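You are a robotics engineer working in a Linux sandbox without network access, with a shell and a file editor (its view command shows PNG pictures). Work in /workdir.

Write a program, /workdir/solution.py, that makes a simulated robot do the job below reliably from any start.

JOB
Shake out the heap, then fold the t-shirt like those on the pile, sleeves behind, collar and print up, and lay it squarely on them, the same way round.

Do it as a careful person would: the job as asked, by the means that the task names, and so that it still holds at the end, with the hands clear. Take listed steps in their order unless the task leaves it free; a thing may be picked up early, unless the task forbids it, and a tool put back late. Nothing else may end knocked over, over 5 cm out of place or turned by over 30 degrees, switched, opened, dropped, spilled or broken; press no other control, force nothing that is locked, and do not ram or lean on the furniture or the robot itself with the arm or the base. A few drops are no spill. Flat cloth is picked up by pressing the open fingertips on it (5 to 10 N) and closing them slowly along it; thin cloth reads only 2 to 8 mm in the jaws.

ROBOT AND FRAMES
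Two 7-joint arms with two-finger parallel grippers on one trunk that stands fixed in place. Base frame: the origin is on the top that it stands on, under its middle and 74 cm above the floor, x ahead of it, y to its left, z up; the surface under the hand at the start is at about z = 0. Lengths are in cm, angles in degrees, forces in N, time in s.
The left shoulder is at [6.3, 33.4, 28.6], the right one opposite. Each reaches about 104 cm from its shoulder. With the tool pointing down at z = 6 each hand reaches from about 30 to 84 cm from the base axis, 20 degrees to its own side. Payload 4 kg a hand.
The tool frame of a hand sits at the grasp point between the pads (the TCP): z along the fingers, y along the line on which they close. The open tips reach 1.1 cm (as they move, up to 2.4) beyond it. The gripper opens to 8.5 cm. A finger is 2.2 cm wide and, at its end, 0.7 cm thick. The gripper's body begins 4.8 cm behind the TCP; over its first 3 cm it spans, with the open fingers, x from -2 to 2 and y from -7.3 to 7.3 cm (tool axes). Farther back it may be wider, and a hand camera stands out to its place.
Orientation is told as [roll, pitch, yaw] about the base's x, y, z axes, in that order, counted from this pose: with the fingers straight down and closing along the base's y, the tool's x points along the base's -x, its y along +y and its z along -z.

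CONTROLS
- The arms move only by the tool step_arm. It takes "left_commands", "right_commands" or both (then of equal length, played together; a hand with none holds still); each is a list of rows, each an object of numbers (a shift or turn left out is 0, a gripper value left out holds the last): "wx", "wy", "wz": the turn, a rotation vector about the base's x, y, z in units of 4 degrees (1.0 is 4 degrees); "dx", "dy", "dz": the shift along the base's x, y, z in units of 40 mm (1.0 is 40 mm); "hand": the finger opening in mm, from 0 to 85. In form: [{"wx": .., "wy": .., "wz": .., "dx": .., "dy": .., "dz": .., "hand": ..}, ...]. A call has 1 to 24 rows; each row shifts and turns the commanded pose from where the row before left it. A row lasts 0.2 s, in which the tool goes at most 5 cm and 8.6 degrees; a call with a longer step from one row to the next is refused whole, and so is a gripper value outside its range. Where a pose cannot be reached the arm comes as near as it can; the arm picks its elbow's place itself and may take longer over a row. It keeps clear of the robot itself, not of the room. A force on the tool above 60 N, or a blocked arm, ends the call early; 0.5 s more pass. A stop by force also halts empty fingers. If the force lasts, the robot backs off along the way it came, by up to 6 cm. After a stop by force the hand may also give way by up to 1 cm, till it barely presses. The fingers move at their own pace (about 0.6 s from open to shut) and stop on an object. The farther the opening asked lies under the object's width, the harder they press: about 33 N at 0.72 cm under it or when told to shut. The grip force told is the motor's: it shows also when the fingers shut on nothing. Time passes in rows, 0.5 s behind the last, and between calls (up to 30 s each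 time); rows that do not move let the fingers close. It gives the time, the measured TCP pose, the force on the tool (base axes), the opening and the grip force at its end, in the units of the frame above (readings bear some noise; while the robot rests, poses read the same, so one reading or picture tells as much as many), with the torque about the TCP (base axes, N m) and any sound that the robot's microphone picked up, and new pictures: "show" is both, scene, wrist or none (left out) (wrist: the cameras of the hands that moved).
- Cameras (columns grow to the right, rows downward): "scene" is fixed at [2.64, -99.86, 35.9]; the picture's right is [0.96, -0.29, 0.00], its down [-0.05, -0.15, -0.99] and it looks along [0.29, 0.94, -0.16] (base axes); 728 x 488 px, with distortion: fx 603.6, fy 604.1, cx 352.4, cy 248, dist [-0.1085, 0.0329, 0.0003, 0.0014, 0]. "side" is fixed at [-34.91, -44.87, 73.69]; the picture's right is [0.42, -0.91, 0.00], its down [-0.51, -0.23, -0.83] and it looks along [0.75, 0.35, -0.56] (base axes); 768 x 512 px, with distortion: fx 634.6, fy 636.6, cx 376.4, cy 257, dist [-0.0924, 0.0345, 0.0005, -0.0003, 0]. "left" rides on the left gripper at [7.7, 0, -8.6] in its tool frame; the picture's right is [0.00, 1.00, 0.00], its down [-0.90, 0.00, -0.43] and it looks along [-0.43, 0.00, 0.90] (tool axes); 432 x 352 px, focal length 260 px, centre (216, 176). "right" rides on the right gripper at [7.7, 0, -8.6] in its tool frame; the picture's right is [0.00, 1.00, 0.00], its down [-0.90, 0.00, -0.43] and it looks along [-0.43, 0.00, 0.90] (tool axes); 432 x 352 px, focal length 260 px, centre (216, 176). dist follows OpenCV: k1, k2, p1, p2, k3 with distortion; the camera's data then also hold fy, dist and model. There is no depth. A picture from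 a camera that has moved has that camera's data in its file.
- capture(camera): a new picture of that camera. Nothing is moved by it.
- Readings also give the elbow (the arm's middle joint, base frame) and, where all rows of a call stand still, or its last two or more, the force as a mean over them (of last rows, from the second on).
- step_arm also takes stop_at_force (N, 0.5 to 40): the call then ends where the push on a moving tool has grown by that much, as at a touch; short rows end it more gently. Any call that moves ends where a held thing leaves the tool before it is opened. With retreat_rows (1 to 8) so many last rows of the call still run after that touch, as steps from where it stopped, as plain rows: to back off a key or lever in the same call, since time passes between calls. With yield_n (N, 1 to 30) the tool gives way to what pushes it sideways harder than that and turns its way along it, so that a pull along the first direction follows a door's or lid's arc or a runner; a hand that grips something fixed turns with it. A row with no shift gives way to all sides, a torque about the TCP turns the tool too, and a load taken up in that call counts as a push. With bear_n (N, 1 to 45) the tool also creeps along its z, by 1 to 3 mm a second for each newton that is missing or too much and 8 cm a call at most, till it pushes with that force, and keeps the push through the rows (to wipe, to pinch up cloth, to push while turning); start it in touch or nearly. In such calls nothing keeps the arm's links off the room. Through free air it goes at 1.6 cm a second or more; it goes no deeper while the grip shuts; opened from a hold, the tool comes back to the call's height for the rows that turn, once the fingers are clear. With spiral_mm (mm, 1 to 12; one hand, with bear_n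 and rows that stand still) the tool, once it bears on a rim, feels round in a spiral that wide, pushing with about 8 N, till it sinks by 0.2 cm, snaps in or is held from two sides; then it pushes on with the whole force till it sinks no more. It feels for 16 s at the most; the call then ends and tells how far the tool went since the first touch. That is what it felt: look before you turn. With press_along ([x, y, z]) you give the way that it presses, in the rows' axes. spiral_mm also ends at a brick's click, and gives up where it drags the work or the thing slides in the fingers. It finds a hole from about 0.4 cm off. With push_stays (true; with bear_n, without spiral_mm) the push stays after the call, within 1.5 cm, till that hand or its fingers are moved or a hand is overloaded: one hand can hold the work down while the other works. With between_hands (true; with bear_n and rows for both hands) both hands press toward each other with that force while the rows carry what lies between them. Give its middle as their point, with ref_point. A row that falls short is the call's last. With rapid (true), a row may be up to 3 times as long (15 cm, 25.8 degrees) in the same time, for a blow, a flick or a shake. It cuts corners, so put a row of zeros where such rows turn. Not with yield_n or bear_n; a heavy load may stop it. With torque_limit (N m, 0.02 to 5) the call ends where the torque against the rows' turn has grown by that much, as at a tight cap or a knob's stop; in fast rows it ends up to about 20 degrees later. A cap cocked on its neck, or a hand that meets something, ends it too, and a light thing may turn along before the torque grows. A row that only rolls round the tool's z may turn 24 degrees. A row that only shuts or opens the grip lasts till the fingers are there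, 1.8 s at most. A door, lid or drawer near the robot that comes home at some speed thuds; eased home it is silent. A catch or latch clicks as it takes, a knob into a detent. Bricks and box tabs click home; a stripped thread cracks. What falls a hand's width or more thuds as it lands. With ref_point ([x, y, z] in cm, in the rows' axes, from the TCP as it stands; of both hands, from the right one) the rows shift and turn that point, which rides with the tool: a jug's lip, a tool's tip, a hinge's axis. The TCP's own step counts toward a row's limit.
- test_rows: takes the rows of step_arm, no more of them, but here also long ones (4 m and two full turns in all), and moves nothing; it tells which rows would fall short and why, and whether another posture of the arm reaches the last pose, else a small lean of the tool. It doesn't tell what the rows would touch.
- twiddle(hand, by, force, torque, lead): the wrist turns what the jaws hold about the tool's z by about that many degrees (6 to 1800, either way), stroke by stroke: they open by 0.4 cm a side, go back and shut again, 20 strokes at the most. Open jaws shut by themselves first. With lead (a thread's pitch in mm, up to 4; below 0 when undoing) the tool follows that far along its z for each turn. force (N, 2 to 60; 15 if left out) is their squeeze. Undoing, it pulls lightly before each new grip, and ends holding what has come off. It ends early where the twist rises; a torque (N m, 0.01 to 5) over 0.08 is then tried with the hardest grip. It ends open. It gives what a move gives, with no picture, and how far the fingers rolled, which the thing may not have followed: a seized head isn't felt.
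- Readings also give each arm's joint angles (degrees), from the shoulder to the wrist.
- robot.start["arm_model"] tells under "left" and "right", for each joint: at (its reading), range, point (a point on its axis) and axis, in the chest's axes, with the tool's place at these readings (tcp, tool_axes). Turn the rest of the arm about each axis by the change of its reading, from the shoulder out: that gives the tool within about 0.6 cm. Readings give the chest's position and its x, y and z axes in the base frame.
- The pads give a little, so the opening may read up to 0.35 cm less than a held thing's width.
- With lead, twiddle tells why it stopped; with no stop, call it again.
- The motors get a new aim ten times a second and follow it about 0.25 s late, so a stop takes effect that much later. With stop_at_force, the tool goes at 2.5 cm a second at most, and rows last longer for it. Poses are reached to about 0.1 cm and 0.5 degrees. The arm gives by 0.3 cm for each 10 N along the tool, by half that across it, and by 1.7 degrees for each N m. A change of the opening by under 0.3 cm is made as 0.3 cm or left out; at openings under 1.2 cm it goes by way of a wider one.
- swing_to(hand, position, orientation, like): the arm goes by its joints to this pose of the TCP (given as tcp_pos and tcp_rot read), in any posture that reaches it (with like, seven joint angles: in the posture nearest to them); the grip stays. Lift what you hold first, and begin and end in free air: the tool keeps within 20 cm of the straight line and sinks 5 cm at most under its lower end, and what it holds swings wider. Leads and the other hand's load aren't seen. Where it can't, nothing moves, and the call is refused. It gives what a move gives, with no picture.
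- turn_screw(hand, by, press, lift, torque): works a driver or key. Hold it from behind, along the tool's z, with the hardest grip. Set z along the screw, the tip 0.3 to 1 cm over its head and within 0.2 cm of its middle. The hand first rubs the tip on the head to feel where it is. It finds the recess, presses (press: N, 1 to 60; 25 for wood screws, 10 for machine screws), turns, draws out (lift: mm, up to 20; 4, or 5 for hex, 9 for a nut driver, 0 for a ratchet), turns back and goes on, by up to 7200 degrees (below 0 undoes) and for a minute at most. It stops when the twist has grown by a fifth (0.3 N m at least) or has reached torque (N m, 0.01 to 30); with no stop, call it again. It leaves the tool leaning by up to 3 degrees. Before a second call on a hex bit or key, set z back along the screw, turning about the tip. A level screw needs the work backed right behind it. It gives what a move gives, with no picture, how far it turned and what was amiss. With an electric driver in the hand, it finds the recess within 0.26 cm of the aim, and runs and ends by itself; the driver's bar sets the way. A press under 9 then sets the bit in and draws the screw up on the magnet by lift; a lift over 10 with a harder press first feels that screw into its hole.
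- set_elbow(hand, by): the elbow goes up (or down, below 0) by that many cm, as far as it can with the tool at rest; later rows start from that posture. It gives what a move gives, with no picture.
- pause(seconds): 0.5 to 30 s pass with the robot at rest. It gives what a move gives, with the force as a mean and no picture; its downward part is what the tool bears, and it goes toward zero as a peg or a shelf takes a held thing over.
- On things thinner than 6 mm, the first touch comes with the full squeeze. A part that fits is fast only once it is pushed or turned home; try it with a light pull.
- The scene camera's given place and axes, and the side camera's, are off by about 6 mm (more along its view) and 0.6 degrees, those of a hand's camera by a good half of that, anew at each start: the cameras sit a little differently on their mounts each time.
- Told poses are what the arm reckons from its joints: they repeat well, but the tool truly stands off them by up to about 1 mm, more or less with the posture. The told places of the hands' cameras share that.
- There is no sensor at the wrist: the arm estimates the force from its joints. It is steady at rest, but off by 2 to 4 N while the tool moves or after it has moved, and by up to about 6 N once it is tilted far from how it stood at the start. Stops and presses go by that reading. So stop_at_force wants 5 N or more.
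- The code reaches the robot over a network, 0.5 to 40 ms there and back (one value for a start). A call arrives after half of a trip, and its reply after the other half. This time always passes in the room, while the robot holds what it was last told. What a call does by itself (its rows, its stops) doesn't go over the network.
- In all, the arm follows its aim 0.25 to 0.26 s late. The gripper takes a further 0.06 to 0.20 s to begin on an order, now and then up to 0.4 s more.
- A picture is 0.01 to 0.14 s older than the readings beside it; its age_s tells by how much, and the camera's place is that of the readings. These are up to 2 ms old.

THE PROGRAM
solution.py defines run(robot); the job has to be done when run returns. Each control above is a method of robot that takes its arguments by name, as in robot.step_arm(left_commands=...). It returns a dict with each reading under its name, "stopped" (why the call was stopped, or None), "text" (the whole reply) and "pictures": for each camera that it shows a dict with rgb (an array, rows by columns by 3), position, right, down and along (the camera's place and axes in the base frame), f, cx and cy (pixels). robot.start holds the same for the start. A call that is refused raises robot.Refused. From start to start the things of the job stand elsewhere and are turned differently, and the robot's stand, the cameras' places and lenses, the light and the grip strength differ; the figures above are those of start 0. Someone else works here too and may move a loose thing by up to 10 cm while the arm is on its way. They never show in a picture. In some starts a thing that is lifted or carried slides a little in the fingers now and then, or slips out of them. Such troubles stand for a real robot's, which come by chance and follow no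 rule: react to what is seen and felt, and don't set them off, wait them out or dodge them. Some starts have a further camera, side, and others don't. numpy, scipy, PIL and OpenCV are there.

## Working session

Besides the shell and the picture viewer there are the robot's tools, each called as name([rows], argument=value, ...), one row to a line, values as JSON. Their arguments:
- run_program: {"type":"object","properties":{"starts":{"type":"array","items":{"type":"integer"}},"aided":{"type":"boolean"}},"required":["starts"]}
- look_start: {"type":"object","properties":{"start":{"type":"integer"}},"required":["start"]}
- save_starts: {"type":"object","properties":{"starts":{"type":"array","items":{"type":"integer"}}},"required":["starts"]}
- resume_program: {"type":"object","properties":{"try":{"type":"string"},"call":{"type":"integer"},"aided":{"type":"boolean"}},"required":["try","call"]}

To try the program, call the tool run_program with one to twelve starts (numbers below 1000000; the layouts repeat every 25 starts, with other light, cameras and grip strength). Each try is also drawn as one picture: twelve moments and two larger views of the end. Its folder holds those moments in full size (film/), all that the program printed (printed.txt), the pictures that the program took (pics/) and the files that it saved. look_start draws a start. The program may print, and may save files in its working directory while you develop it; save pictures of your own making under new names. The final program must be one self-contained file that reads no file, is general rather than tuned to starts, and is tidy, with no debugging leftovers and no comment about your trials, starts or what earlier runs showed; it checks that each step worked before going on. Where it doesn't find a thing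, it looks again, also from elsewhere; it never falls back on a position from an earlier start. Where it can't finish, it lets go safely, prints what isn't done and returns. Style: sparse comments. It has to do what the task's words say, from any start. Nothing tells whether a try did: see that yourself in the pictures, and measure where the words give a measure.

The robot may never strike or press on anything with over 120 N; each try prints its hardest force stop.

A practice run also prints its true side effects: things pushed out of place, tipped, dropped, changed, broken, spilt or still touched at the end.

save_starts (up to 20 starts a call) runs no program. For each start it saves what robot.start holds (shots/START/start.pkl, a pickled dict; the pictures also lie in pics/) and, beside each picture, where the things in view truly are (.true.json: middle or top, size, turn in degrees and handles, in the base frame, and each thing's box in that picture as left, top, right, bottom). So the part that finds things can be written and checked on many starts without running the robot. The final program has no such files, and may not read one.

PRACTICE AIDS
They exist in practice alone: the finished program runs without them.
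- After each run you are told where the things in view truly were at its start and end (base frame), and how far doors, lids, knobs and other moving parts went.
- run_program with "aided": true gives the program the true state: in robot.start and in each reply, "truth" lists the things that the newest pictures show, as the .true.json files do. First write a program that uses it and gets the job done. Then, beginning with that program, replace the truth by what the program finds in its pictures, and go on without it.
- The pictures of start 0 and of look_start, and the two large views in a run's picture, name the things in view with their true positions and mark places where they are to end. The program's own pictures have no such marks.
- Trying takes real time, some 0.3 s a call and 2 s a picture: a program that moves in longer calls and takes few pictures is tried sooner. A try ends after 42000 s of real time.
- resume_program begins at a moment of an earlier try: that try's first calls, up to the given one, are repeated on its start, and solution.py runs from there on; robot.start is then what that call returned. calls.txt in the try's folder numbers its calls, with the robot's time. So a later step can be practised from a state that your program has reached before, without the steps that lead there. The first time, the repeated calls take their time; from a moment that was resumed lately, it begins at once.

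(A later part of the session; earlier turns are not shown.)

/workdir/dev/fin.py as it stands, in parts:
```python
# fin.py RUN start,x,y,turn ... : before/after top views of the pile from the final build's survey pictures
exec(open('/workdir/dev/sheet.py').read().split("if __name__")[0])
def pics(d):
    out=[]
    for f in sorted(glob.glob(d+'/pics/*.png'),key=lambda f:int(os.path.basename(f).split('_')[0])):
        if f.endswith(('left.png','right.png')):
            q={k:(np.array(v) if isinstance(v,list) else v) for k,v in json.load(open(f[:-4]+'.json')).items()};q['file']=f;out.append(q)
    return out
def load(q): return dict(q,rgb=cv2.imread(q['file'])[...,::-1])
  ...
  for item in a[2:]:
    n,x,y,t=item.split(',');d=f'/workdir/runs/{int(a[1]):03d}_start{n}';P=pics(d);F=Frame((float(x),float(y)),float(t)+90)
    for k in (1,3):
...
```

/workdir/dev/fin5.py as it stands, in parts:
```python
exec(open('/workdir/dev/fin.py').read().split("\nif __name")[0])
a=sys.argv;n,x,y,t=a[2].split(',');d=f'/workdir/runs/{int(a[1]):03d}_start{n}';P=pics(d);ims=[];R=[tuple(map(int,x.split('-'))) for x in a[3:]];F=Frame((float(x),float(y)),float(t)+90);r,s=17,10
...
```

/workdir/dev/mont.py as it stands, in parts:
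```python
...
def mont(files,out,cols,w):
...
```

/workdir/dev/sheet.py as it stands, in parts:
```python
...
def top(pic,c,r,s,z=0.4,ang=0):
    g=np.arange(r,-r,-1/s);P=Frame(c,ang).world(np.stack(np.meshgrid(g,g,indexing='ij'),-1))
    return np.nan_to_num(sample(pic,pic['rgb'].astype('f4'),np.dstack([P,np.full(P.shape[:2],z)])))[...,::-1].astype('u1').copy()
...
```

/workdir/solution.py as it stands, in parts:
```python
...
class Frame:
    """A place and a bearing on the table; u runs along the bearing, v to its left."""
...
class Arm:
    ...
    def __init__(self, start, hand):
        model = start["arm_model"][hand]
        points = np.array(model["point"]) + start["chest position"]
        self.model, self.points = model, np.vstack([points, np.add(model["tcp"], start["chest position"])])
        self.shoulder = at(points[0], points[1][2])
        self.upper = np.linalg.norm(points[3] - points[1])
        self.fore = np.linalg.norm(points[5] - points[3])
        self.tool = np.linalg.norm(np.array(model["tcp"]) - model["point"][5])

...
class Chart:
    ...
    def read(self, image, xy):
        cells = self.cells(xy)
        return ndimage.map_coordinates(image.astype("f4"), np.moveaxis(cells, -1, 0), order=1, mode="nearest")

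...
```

run_program(starts=[950,953,954,957,958,959,960,961,968,972,974,976])

```text
start 950: the program ran to its end; ended at 883 s after 405 calls; force stops 0; side effects: none; picture: runs/053_start950/film.png
truly, at the start (base frame, cm): rumpled teal t-shirt middle [24.1, -11.3, 3.2], its own corners (two of the hem, then the upper outer ends) [[16.2, -11.8, 0.1], [23.4, -10.9, 0.1], [29.1, -21.1, 0.1], [18.5, -3.6, 0.1]], the middle of its top edge [32.5, -13.5, 0.5], 21% lying open; folded teal t-shirt middle [15.7, -56.9, 3.6], turned -79.0 degrees; folded teal t-shirt middle [15.7, -56.0, 1.5], turned -82.0 degrees; shirt board middle [15.4, -56.6, 0.3], turned -80.0 degrees
truly, at the end (base frame, cm): rumpled teal t-shirt middle [14.6, -57.6, 6.1], its own corners (two of the hem, then the upper outer ends) [[21.6, -56.2, 7.2], [24.1, -58.1, 5.6], [16.9, -59.7, 5.7], [18.0, -54.9, 6.1]], the middle of its top edge [24.9, -57.2, 5.2], 25% lying open; folded teal t-shirt middle [15.7, -56.9, 3.6], turned -79.0 degrees; folded teal t-shirt middle [15.7, -56.0, 1.5], turned -82.0 degrees; shirt board middle [15.4, -56.6, 0.3], turned -80.0 degrees

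start 953: the program ran to its end; ended at 434 s after 198 calls; force stops 0; side effects: none; picture: runs/053_start953/film.png
truly, at the start (base frame, cm): rumpled teal t-shirt middle [16.1, 8.4, 3.2], its own corners (two of the hem, then the upper outer ends) [[10.7, 14.2, 0.1], [16.0, 9.1, 0.1], [11.6, -1.7, 0.1], [18.6, 17.5, 0.1]], the middle of its top edge [19.7, 0.4, 0.5], 20% lying open
truly, at the end (base frame, cm): rumpled teal t-shirt middle [-22.8, -14.5, 6.2], its own corners (two of the hem, then the upper outer ends) [[-18.6, -21.6, 5.9], [-20.5, -21.7, 6.6], [-26.3, -20.0, 6.5], [-15.7, -15.4, 6.2]], the middle of its top edge [-20.3, -24.8, 4.8], 26% lying open; folded teal t-shirt middle [-22.0, -16.6, 3.6], turned -158.0 degrees; folded teal t-shirt middle [-21.5, -15.8, 1.5], turned -161.0 degrees; shirt board middle [-21.9, -16.2, 0.3], turned -160.0 degrees

start 954: the program ran to its end; ended at 372 s after 173 calls; force stops 0; side effects: none; picture: runs/053_start954/film.png
truly, at the start (base frame, cm): rumpled teal t-shirt middle [12.9, -11.1, 3.2], its own corners (two of the hem, then the upper outer ends) [[9.7, -18.3, 0.1], [12.3, -11.5, 0.1], [23.9, -11.0, 0.1], [3.5, -12.5, 0.1]], the middle of its top edge [18.7, -4.6, 0.5], 20% lying open; folded teal t-shirt middle [39.0, -41.7, 3.6], turned -63.0 degrees; folded teal t-shirt middle [38.5, -41.5, 1.5], turned -66.0 degrees; shirt board middle [38.6, -41.6, 0.3], turned -64.0 degrees
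truly, at the end (base frame, cm): rumpled teal t-shirt middle [37.6, -42.6, 6.1], its own corners (two of the hem, then the upper outer ends) [[43.2, -40.4, 7.6], [45.3, -40.0, 6.1], [42.1, -46.1, 5.8], [40.9, -34.8, 5.7]], the middle of its top edge [48.5, -39.7, 4.8], 28% lying open; folded teal t-shirt middle [39.0, -41.7, 3.6], turned -63.0 degrees; folded teal t-shirt middle [38.5, -41.5, 1.5], turned -66.0 degrees; shirt board middle [38.6, -41.6, 0.3], turned -64.0 degrees

start 957: the program ran to its end; ended at 360 s after 169 calls; force stops 0; side effects: none; picture: runs/053_start957/film.png
truly, at the start (base frame, cm): rumpled teal t-shirt middle [17.3, -19.1, 3.2], its own corners (two of the hem, then the upper outer ends) [[10.1, -22.4, 0.1], [16.6, -19.0, 0.1], [25.5, -26.6, 0.1], [9.4, -13.9, 0.1]], the middle of its top edge [26.0, -18.2, 0.5], 21% lying open; folded teal t-shirt middle [36.2, -40.8, 3.6], turned -67.0 degrees; folded teal t-shirt middle [35.6, -40.4, 1.5], turned -69.0 degrees; shirt board middle [35.9, -40.7, 0.3], turned -68.0 degrees
truly, at the end (base frame, cm): rumpled teal t-shirt middle [34.5, -41.4, 6.1], its own corners (two of the hem, then the upper outer ends) [[40.6, -37.6, 6.1], [41.2, -39.3, 5.9], [39.8, -44.8, 6.5], [36.9, -34.3, 5.5]], the middle of its top edge [45.3, -37.9, 4.8], 27% lying open; folded teal t-shirt middle [36.2, -40.8, 3.6], turned -67.0 degrees; folded teal t-shirt middle [35.6, -40.4, 1.5], turned -69.0 degrees; shirt board middle [35.9, -40.7, 0.3], turned -68.0 degrees

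start 958: the program ran to its end; ended at 460 s after 232 calls; force stops 0; side effects: none; picture: runs/053_start958/film.png
truly, at the start (base frame, cm): rumpled teal t-shirt middle [17.0, 12.9, 3.2], its own corners (two of the hem, then the upper outer ends) [[11.0, 18.1, 0.1], [16.7, 13.6, 0.1], [13.7, 2.4, 0.1], [18.4, 22.3, 0.1]], the middle of its top edge [21.4, 5.4, 0.5], 20% lying open
truly, at the end (base frame, cm): rumpled teal t-shirt middle [-22.8, -16.2, 6.1], its own corners (two of the hem, then the upper outer ends) [[-14.4, -21.4, 5.8], [-16.5, -23.4, 5.7], [-28.9, -21.5, 4.8], [-17.2, -10.3, 6.1]], the middle of its top edge [-17.9, -25.9, 5.8], 26% lying open; folded teal t-shirt middle [-22.1, -17.4, 3.6], turned -153.0 degrees; folded teal t-shirt middle [-21.9, -16.9, 1.5], turned -156.0 degrees; shirt board middle [-22.0, -17.0, 0.3], turned -155.0 degrees

start 959: the program ran to its end; ended at 487 s after 236 calls; force stops 0; side effects: none; picture: runs/053_start959/film.png
truly, at the start (base frame, cm): rumpled teal t-shirt middle [17.0, 12.8, 3.2], its own corners (two of the hem, then the upper outer ends) [[10.4, 17.2, 0.1], [16.7, 13.5, 0.1], [15.0, 1.9, 0.1], [17.2, 22.3, 0.1]], the middle of its top edge [22.3, 5.9, 0.5], 21% lying open
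truly, at the end (base frame, cm): rumpled teal t-shirt middle [-20.3, -9.5, 6.2], its own corners (two of the hem, then the upper outer ends) [[-16.1, -10.8, 6.3], [-16.3, -13.8, 5.7], [-20.0, -15.9, 6.1], [-13.2, -8.2, 6.4]], the middle of its top edge [-11.9, -18.0, 4.8], 27% lying open; folded teal t-shirt middle [-19.4, -10.9, 3.6], turned -135.0 degrees; folded teal t-shirt middle [-19.3, -10.6, 1.5], turned -137.0 degrees; shirt board middle [-19.4, -10.5, 0.3], turned -136.0 degrees

start 960: the program ran to its end; ended at 380 s after 170 calls; force stops 0; side effects: none; picture: runs/053_start960/film.png
truly, at the start (base frame, cm): rumpled teal t-shirt middle [2.1, -14.9, 3.2], its own corners (two of the hem, then the upper outer ends) [[-4.2, -19.7, 0.1], [1.4, -15.0, 0.1], [11.8, -20.3, 0.1], [-6.7, -11.6, 0.1]], the middle of its top edge [10.4, -12.1, 0.5], 21% lying open; folded teal t-shirt middle [26.5, -41.4, 3.6], turned -37.0 degrees; folded teal t-shirt middle [26.0, -40.9, 1.5], turned -40.0 degrees; shirt board middle [26.1, -41.5, 0.3], turned -39.0 degrees
truly, at the end (base frame, cm): rumpled teal t-shirt middle [25.7, -43.3, 6.1], its own corners (two of the hem, then the upper outer ends) [[29.6, -36.4, 6.9], [31.0, -37.6, 6.4], [32.7, -43.2, 5.6], [21.9, -35.5, 5.9]], the middle of its top edge [32.2, -35.1, 4.8], 27% lying open; folded teal t-shirt middle [26.5, -41.4, 3.6], turned -37.0 degrees; folded teal t-shirt middle [26.0, -40.9, 1.5], turned -40.0 degrees; shirt board middle [26.1, -41.5, 0.3], turned -39.0 degrees

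start 961: the program ran to its end; ended at 412 s after 180 calls; force stops 0; side effects: none; picture: runs/053_start961/film.png
truly, at the start (base frame, cm): rumpled teal t-shirt middle [26.0, -4.4, 3.2], its own corners (two of the hem, then the upper outer ends) [[18.2, -2.8, 0.1], [25.5, -3.9, 0.1], [28.3, -15.2, 0.1], [22.6, 4.5, 0.1]], the middle of its top edge [33.6, -8.7, 0.5], 21% lying open; folded teal t-shirt middle [14.3, -54.8, 3.6], turned -73.0 degrees
truly, at the end (base frame, cm): rumpled teal t-shirt middle [12.8, -55.4, 6.1], its own corners (two of the hem, then the upper outer ends) [[18.2, -53.5, 6.3], [17.6, -53.9, 5.5], [19.8, -57.7, 6.0], [17.2, -50.4, 6.3]], the middle of its top edge [24.3, -53.3, 4.8], 27% lying open; folded teal t-shirt middle [14.3, -54.8, 3.6], turned -73.0 degrees; folded teal t-shirt middle [14.1, -54.1, 1.5], turned -76.0 degrees; shirt board middle [13.9, -54.6, 0.3], turned -74.0 degrees

start 968: the program ran to its end; ended at 425 s after 196 calls; force stops 0; side effects: none; picture: runs/053_start968/film.png
truly, at the start (base frame, cm): rumpled teal t-shirt middle [22.3, 16.2, 3.2], its own corners (two of the hem, then the upper outer ends) [[15.9, 20.9, 0.1], [22.0, 16.9, 0.1], [19.8, 5.5, 0.1], [23.0, 25.7, 0.1]], the middle of its top edge [27.3, 9.1, 0.5], 21% lying open
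truly, at the end (base frame, cm): rumpled teal t-shirt middle [-19.4, -14.2, 6.1], its own corners (two of the hem, then the upper outer ends) [[-10.8, -15.2, 5.9], [-11.9, -19.1, 6.5], [-19.7, -23.8, 5.0], [-14.1, -9.2, 5.6]], the middle of its top edge [-9.3, -16.6, 4.9], 27% lying open; folded teal t-shirt middle [-17.6, -14.9, 3.6], turned -111.0 degrees; folded teal t-shirt middle [-17.7, -14.5, 1.5], turned -114.0 degrees; shirt board middle [-17.8, -14.5, 0.3], turned -113.0 degrees

start 972: the program ran to its end; ended at 541 s after 241 calls; force stops 0; side effects: none; picture: runs/053_start972/film.png
truly, at the start (base frame, cm): rumpled teal t-shirt middle [14.9, 5.9, 3.2], its own corners (two of the hem, then the upper outer ends) [[9.2, 11.5, 0.1], [14.7, 6.6, 0.1], [10.9, -4.4, 0.1], [16.9, 15.2, 0.1]], the middle of its top edge [18.8, -1.8, 0.5], 21% lying open
truly, at the end (base frame, cm): rumpled teal t-shirt middle [-22.9, -14.8, 6.0], its own corners (two of the hem, then the upper outer ends) [[-14.5, -13.7, 5.1], [-15.4, -17.0, 6.0], [-20.4, -20.2, 5.9], [-16.9, -7.0, 5.5]], the middle of its top edge [-12.2, -18.2, 4.8], 28% lying open; folded teal t-shirt middle [-21.5, -15.2, 3.6], turned -103.0 degrees; folded teal t-shirt middle [-21.9, -15.0, 1.5], turned -106.0 degrees; shirt board middle [-21.7, -14.9, 0.3], turned -105.0 degrees

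start 974: the program ran to its end; ended at 611 s after 307 calls; force stops 0; side effects: none; picture: runs/053_start974/film.png
truly, at the start (base frame, cm): rumpled teal t-shirt middle [13.0, 17.8, 3.2], its own corners (two of the hem, then the upper outer ends) [[9.5, 24.9, 0.1], [13.0, 18.5, 0.1], [5.8, 9.4, 0.1], [17.9, 25.8, 0.1]], the middle of its top edge [14.2, 9.1, 0.5], 21% lying open
truly, at the end (base frame, cm): rumpled teal t-shirt middle [-19.7, -11.2, 6.1], its own corners (two of the hem, then the upper outer ends) [[-13.7, -16.6, 5.8], [-16.3, -18.5, 5.8], [-23.0, -17.8, 6.2], [-12.3, -5.3, 6.2]], the middle of its top edge [-13.9, -21.3, 4.8], 28% lying open; folded teal t-shirt middle [-19.4, -12.2, 3.6], turned -146.0 degrees; folded teal t-shirt middle [-19.5, -12.1, 1.5], turned -149.0 degrees; shirt board middle [-19.3, -11.8, 0.3], turned -147.0 degrees

start 976: the program ran to its end; ended at 361 s after 165 calls; force stops 0; side effects: none; picture: runs/053_start976/film.png
truly, at the start (base frame, cm): rumpled teal t-shirt middle [1.0, -16.6, 3.2], its own corners (two of the hem, then the upper outer ends) [[-3.3, -23.3, 0.1], [0.3, -17.0, 0.1], [11.9, -18.4, 0.1], [-8.5, -16.5, 0.1]], the middle of its top edge [7.8, -11.1, 0.5], 20% lying open; folded teal t-shirt middle [28.1, -40.4, 3.6], turned -51.0 degrees; folded teal t-shirt middle [28.1, -40.7, 1.5], turned -53.0 degrees; shirt board middle [27.7, -40.3, 0.3], turned -52.0 degrees
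truly, at the end (base frame, cm): rumpled teal t-shirt middle [27.6, -40.3, 6.1], its own corners (two of the hem, then the upper outer ends) [[32.9, -32.4, 5.4], [34.0, -35.6, 6.6], [32.8, -41.7, 5.9], [24.8, -32.9, 6.4]], the middle of its top edge [35.2, -33.8, 4.8], 26% lying open; folded teal t-shirt middle [28.1, -40.4, 3.6], turned -51.0 degrees; folded teal t-shirt middle [28.1, -40.7, 1.5], turned -53.0 degrees; shirt board middle [27.7, -40.3, 0.3], turned -52.0 degrees
```

```bash
cd /workdir; cmp solution.py final_v53.py && echo same; cat runs/053_*/printed.txt; A="950,15.7,-56.9,-79 953,-22,-16.6,-158 954,39,-41.7,-63 957,36.2,-40.8,-67 958,-22.1,-17.4,-153 959,-19.4,-10.9,-135"; B="960,26.5,-41.4,-37 961,14.3,-54.8,-73 968,-17.6,-14.9,-111 972,-21.5,-15.2,-103 974,-19.4,-12.2,-146 976,28.1,-40.4,-51"; python3 dev/fin2.py 53 $A $B; python3 dev/fin.py 53 $A; cp dev/a.png dev/a1.png; python3 dev/fin.py 53 $B
```

```text
same
950 bare [11.   9.5 11.3  8.9] after [11.   9.6 11.6 10.7] over [0.  0.1 0.3 1.8] size [22.3 18.4] [22.6 20.3]
953 bare [10.2  9.2 12.   9. ] after [10.2  9.2 12.5 10.3] over [0.  0.  0.5 1.3] size [22.2 18.2] [22.7 19.5]
954 bare [10.5  9.4 11.8  8.8] after [11.   9.4 12.7 10. ] over [0.5 0.  0.9 1.2] size [22.3 18.2] [23.7 19.4]
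957 bare [10.8  9.5 11.3  9. ] after [11.   9.4 12.6  9.6] over [ 0.2 -0.1  1.3  0.6] size [22.1 18.5] [23.6 19. ]
958 bare [16.  16.  15.9 15.9] after [10.8 10.  11.9 10.2] over [-5.2 -6.  -4.  -5.7] size [31.9 31.9] [22.7 20.2]
959 bare [10.4  9.3 11.4  8.6] after [11.6 10.  11.3  8.6] over [ 1.2  0.7 -0.1  0. ] size [21.8 17.9] [22.9 18.6]
960 bare [10.7  9.1 11.8  9.2] after [10.7  9.1 12.2 11.1] over [0.  0.  0.4 1.9] size [22.5 18.3] [22.9 20.2]
961 bare [10.5  9.3 11.5  8.9] after [11.2  9.3 12.8  9.6] over [0.7 0.  1.3 0.7] size [22.  18.2] [24.  18.9]
968 bare [ 9.8  9.3 12.3  9.3] after [ 9.8 10.9 12.7 10.1] over [0.  1.6 0.4 0.8] size [22.1 18.6] [22.5 21. ]
972 bare [16.   8.9 11.1  9. ] after [16.   9.6 11.4 10.4] over [0.  0.7 0.3 1.4] size [27.1 17.9] [27.4 20. ]
974 bare [16.  16.  15.9 15.9] after [11.6 10.2 11.6  9.7] over [-4.4 -5.8 -4.3 -6.2] size [31.9 31.9] [23.2 19.9]
976 bare [11.   9.7 11.7  9.1] after [11.7 11.4 11.7 10. ] over [0.7 1.7 0.  0.9] size [22.7 18.8] [23.4 21.4]
```

View /workdir/dev/a1.png

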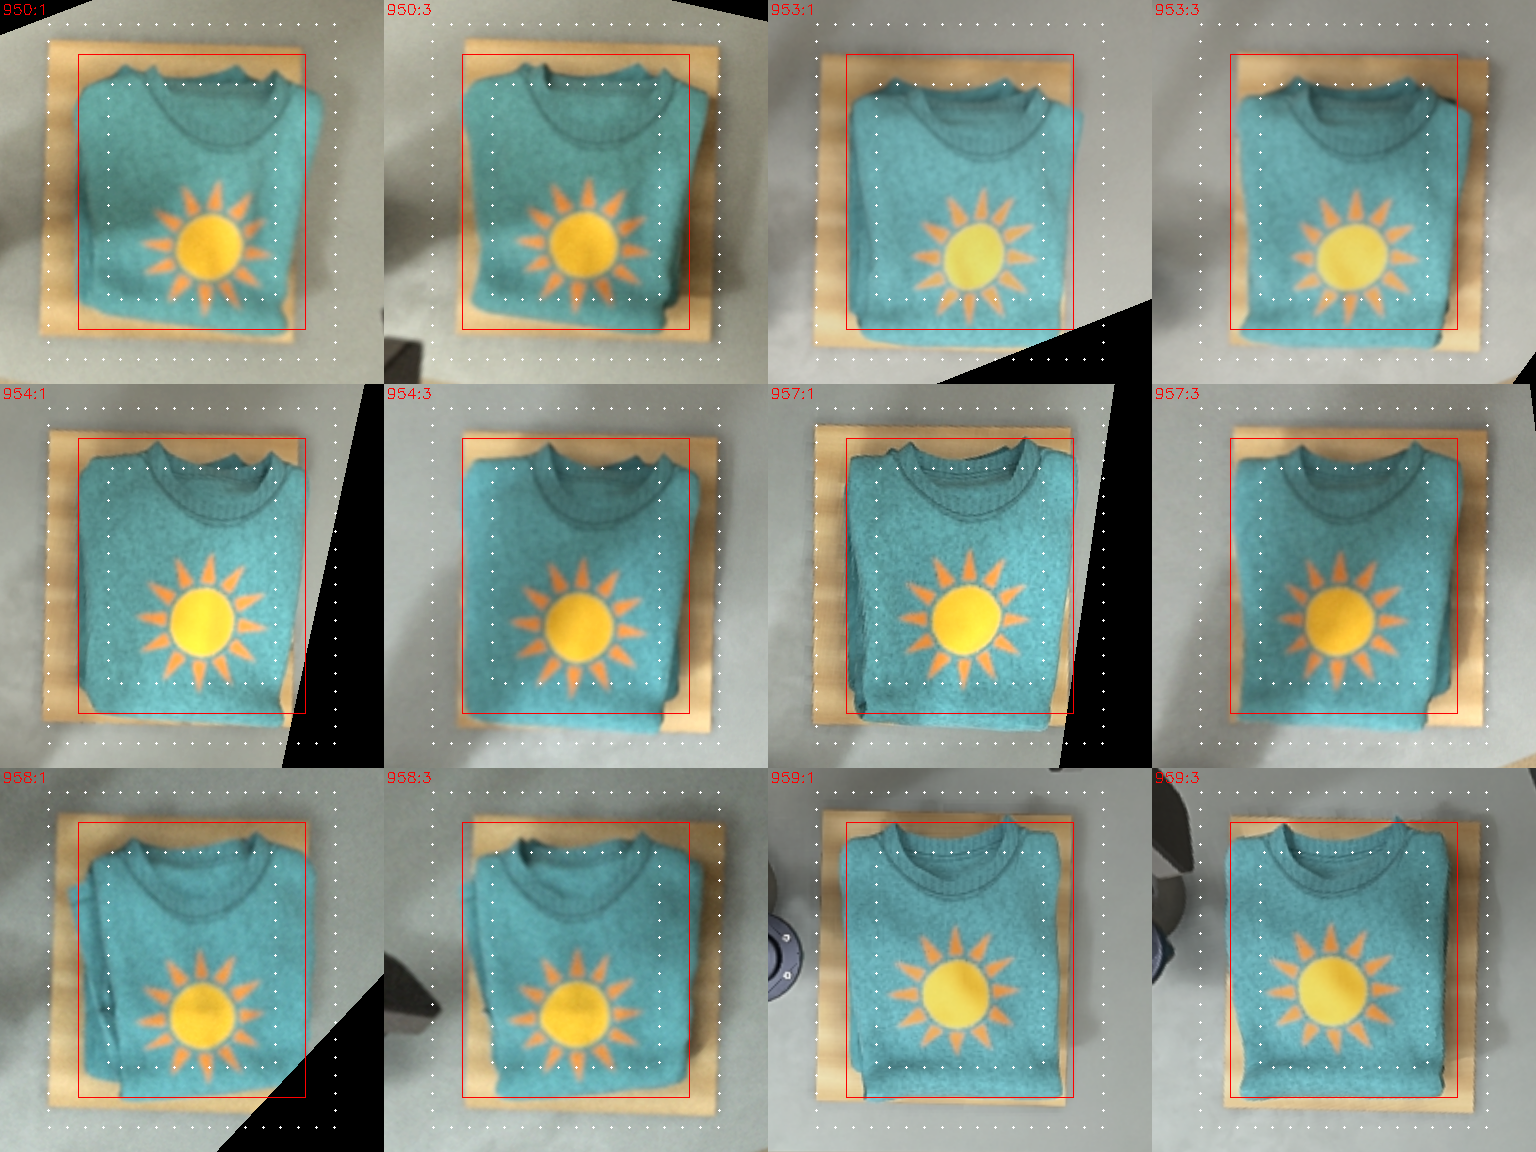

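View /workdir/dev/a.png

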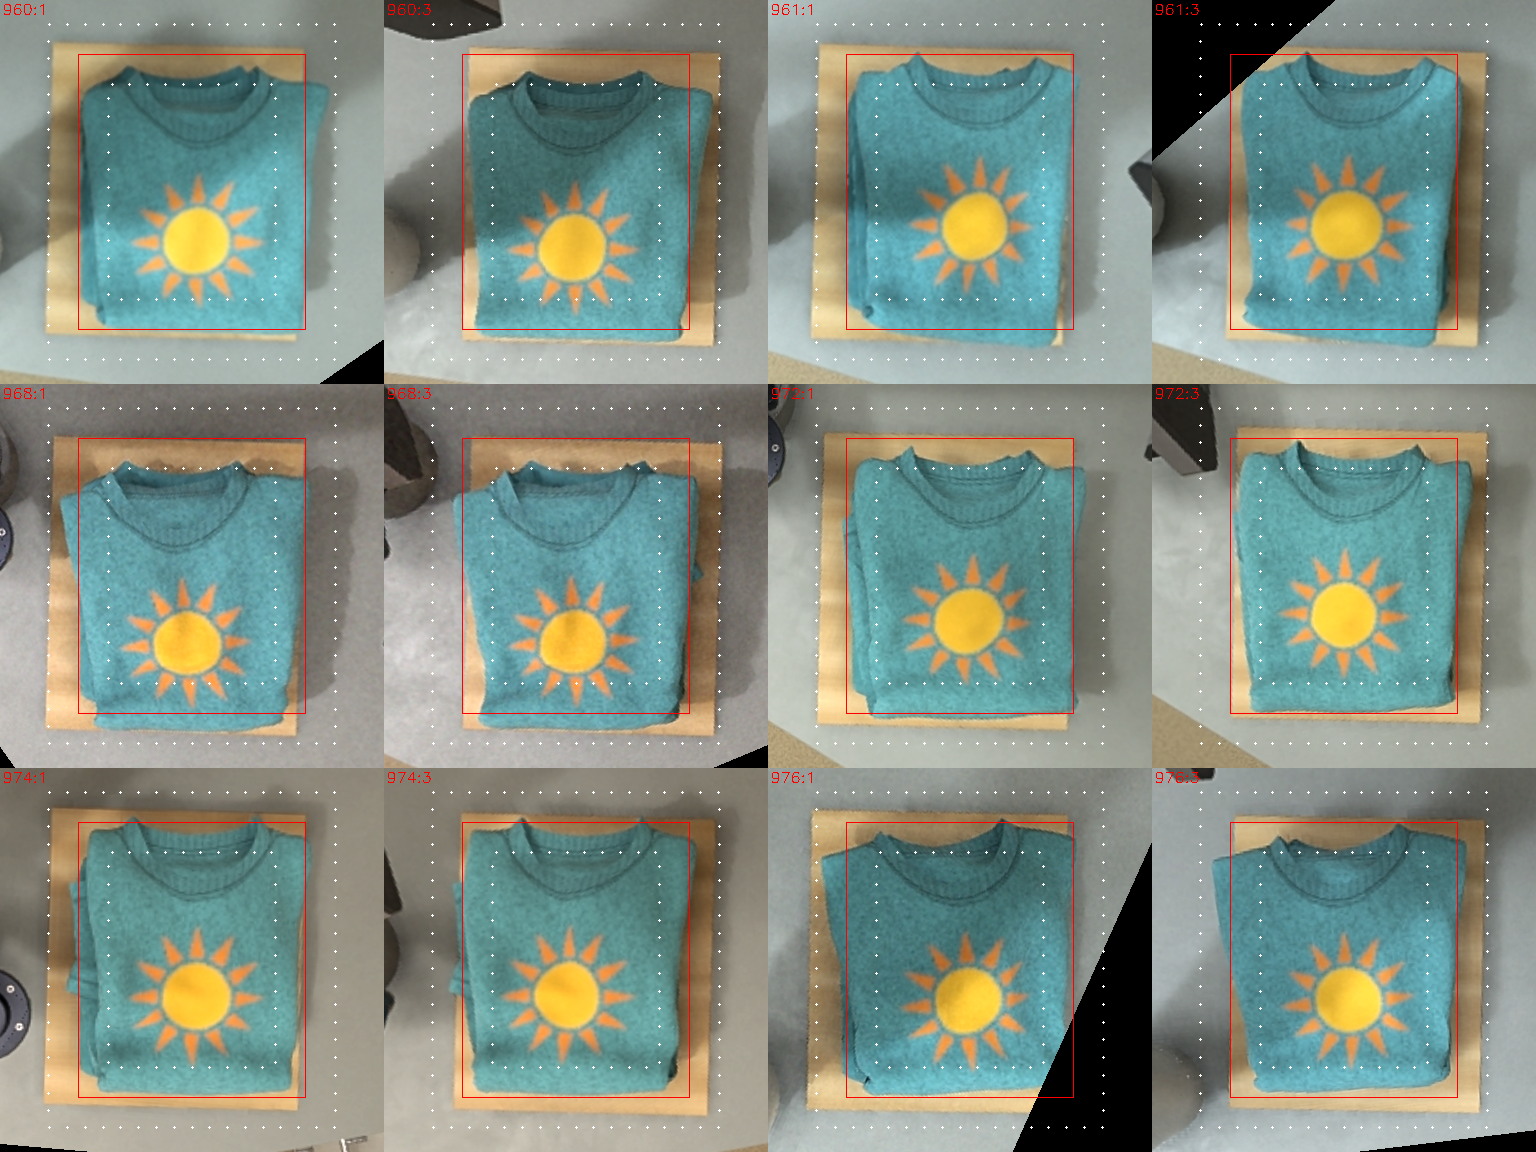

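```bash
cd /workdir; for r in 030 032 034 036 037 038 039 040 041 042 043 044 045 046; do f=$(ls -d runs/${r}_* | head -1)/solution.py; echo $r $(ls -d runs/${r}_* | wc -l) $(grep -h "^SIDE_LINES\|^SLEEVE_GRIP\|^FOLD_GRIP\|^SIDE_" $f | cut -d'#' -f1 | tr '\n' ';'); done; cat > dev/fin6.py <<'E'
# the last looks before halving and before stacking, and the end
exec(open('/workdir/dev/fin.py').read().split("\nif __name")[0])
a=sys.argv;ims=[]
for item in a[2:]:
    n,x,y,t=item.split(',');P=pics(f'/workdir/runs/{int(a[1]):03d}_start{n}');F=Frame((float(x),float(y)),float(t)+90);L=[]
    for q in P:
        d=q['along']-.22*q['down'];p=q['position']+d*q['position'][2]/-d[2]
        if q['position'][2]>32 and np.linalg.norm(p[:2]-F.centre)>19: L.append((q,p))
    for q,c,r,z,ang in [(L[-2][0],L[-2][1],26,.5,0),(L[-1][0],L[-1][1],16,1.5,0),(P[-3],F.centre,16,6,F.angle)]:
        im=top(load(q),c[:2],r,128/r,z,ang)[:256,:256];im=np.clip(im*(215/max(np.percentile(im,97),1)),0,255).astype('u1');cv2.putText(im,n,(2,11),0,.4,(0,0,255),1);ims.append(im)
mont(ims,'/workdir/dev/a.png',6,256)
E
echo 950,15.7,-56.9,-79 953,-22,-16.6,-158 954,39,-41.7,-63 957,36.2,-40.8,-67 958,-22.1,-17.4,-153 959,-19.4,-10.9,-135 960,26.5,-41.4,-37 961,14.3,-54.8,-73 968,-17.6,-14.9,-111 972,-21.5,-15.2,-103 974,-19.4,-12.2,-146 976,28.1,-40.4,-51 > dev/p53.txt; python3 dev/fin6.py 53 $(cat dev/p53.txt)
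```

```text
030 1 SLEEVE_GRIP = (14.0, 17.0);SIDE_LINES = (0.2, 0.4);
032 1 SLEEVE_GRIP = (14.0, 17.0);SIDE_LINES = (0.2, 0.4);
034 1 SLEEVE_GRIP = (14.0, 17.0);SIDE_LINES = (0.2, 0.4);FOLD_GRIP = 6.5;
036 1 SLEEVE_GRIP = (14.0, 17.0);SIDE_LINES = (0.2, 0.4);FOLD_GRIP = 6.5;
037 1 SLEEVE_GRIP = (14.0, 17.0);SIDE_LINES = (0.2, 0.4);FOLD_GRIP = 6.5;
038 1 SLEEVE_GRIP = (14.0, 17.0);SIDE_LINES = (0.2, 0.4);FOLD_GRIP = 6.5;
039 12 SLEEVE_GRIP = (14.0, 17.0);SIDE_LINES = (-1.0, 0.35) ;FOLD_GRIP = 6.5;
040 1 SLEEVE_GRIP = (14.0, 17.0);SIDE_LINES = (-1.0, 0.35) ;FOLD_GRIP, FOLD_DEPTH, FOLD_OPENING = 6.5, 1.4, 45;
041 12 SLEEVE_GRIP = (14.0, 17.0);SIDE_LINES = (-1.0, 0.35) ;FOLD_GRIP, FOLD_DEPTH, FOLD_OPENING = 6.5, 1.4, 45;
042 12 SLEEVE_GRIP = (14.0, 17.0);SIDE_LINES = (-1.0, 0.35) ;FOLD_GRIP, FOLD_DEPTH, FOLD_OPENING = 6.5, 1.4, 45;
043 12 SLEEVE_GRIP = (14.0, 17.0);SIDE_LINES = (-1.0, 0.35) ;FOLD_GRIP, FOLD_DEPTH, FOLD_OPENING = 6.5, 1.4, 45;
044 12 SLEEVE_GRIP = (14.0, 17.0);SIDE_LINES = (-1.0, 0.35) ;FOLD_GRIP, FOLD_DEPTH, FOLD_OPENING = 6.5, 1.4, 45;
045 12 SLEEVE_GRIP = (14.0, 17.0);SIDE_LINES = (-1.0, 0.35) ;FOLD_GRIP, FOLD_DEPTH, FOLD_OPENING = 6.5, 1.4, 45;
046 1
```

View /workdir/dev/a.png

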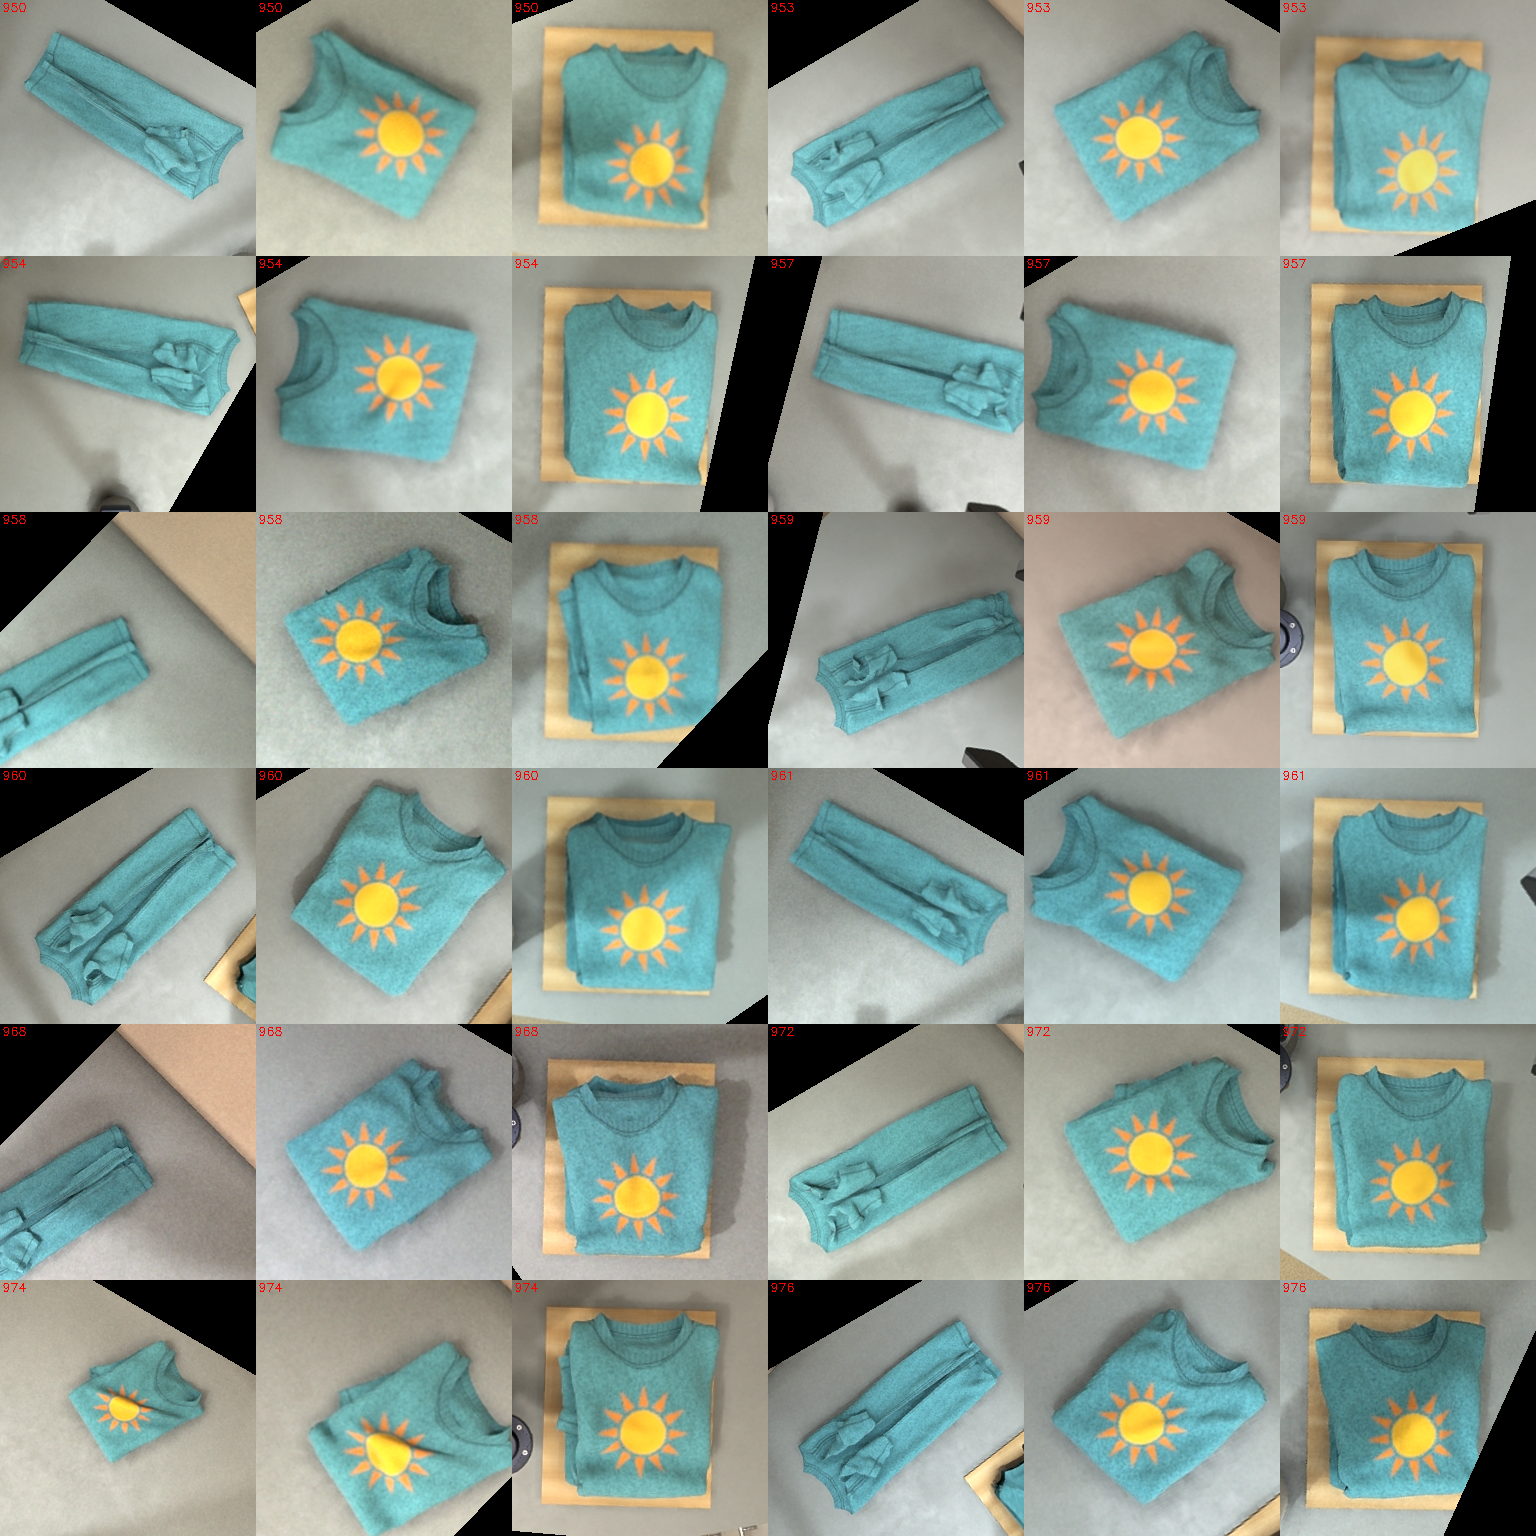

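```bash
cd /workdir && cmp solution.py final_v53.py && wc -l solution.py && ls src dev | head -100 && grep -n "def " src/h_job.py
```

```text
1905 solution.py
dev:
a.png
a1.png
b.png
c.png
cands0.pkl
cands1.pkl
case.py
data.py
e1.py
e2.py
e3.py
e4.py
e43.py
e44.py
e5.py
e6.py
e7.py
e8.py
ed.py
endv.py
fake.py
fakeall.sh
fin.py
fin2.py
fin3.py
fin4.py
fin5.py
fin6.py
fk
fk.txt
k1.py
kin0.py
layouts.py
lib0.py
load.py
looks.pkl
m1.py
m10.py
m16.py
m36.py
miss.pkl
mont.py
o1.txt
o2.txt
o3.txt
o4.txt
old_tow.py
ortho.py
ov.py
p1.py
p2.py
p3.py
p51.txt
p53.txt
pinches.pkl
r0.py
r1.py
r2.py
r3.py
r4.py
r5.py
r6.py
r7.py
r8.py
r9.py
robust.py
sh.py
shapes
shapes.py
sheet.py
show.py
snapb.py
snaps.py
story.py
t.py
t1.py
t10.py
t11.py
t12.py
t13.py
t14.py
t15.py
t16.py
t17.py
t18.py
t19.py
t2.py
t20.py
t21.py
t22.py
t23.py
t23_1.pkl
t23_2.pkl
t24.py
t25.py
t26.py
t27.py
t28.py
t29.py
18:def line_of(p, q, frame):
24:def drape(frame, angle, span, stations):
28:def hem_tracks(p, q, inward, frame):
37:def tip_tracks(p, q, frame, widest=0, stations=TIP_DRAPE):
45:def side_tracks(frame, side, half, grips):
51:def collar_tracks(frame, grips, pile):
62:    def __init__(self, room, planner):
88:    def folds(self, frame, margin=0.0):
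92:    def total(self, moves):
99:    def cost(self, frame):
109:    def nearness(frame, frames):
113:    def suits(self, frame):
120:    def best(self, options, most=np.inf):
139:    def __init__(self, robot):
148:    def repeats(self, *moves):
152:    def plan(self, *choices, **options):
160:    def expect(self, frame, points=mirrored(PATTERN)):
163:    def find_pile(self):
166:        def inspect(near):
177:    def find_shirt(self):
185:    def spread(self, shape):
196:    def step(self, failures):
215:    def fold(self, shape):
234:    def unfold(self, shape, face_up):
240:        def lay(edge):
256:    def tip_pairs(self, shape):
269:    def shake_out(self, shape, p, q):
294:    def lay_by_hem(self, shape, hem, grips, flip):
313:    def way_down(self, lift, frame, stations):
324:    def draw(self, shape, tips):
331:        def rank(pull):
351:    def turn_over(self, shape, step, *choices):
356:    def fold_side(self, shape, side):
366:    def tuck(self, shape, tip):
372:    def fold_collar(self, shape):
381:    def halved_box(self, shape):
399:    def stack(self, shape, box):
428:    def inspect(self):
441:    def is_neat(spill, shift):
447:    def take_off(self, shift):
453:    def drag(self, grips, level):
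472:def run(robot):
```

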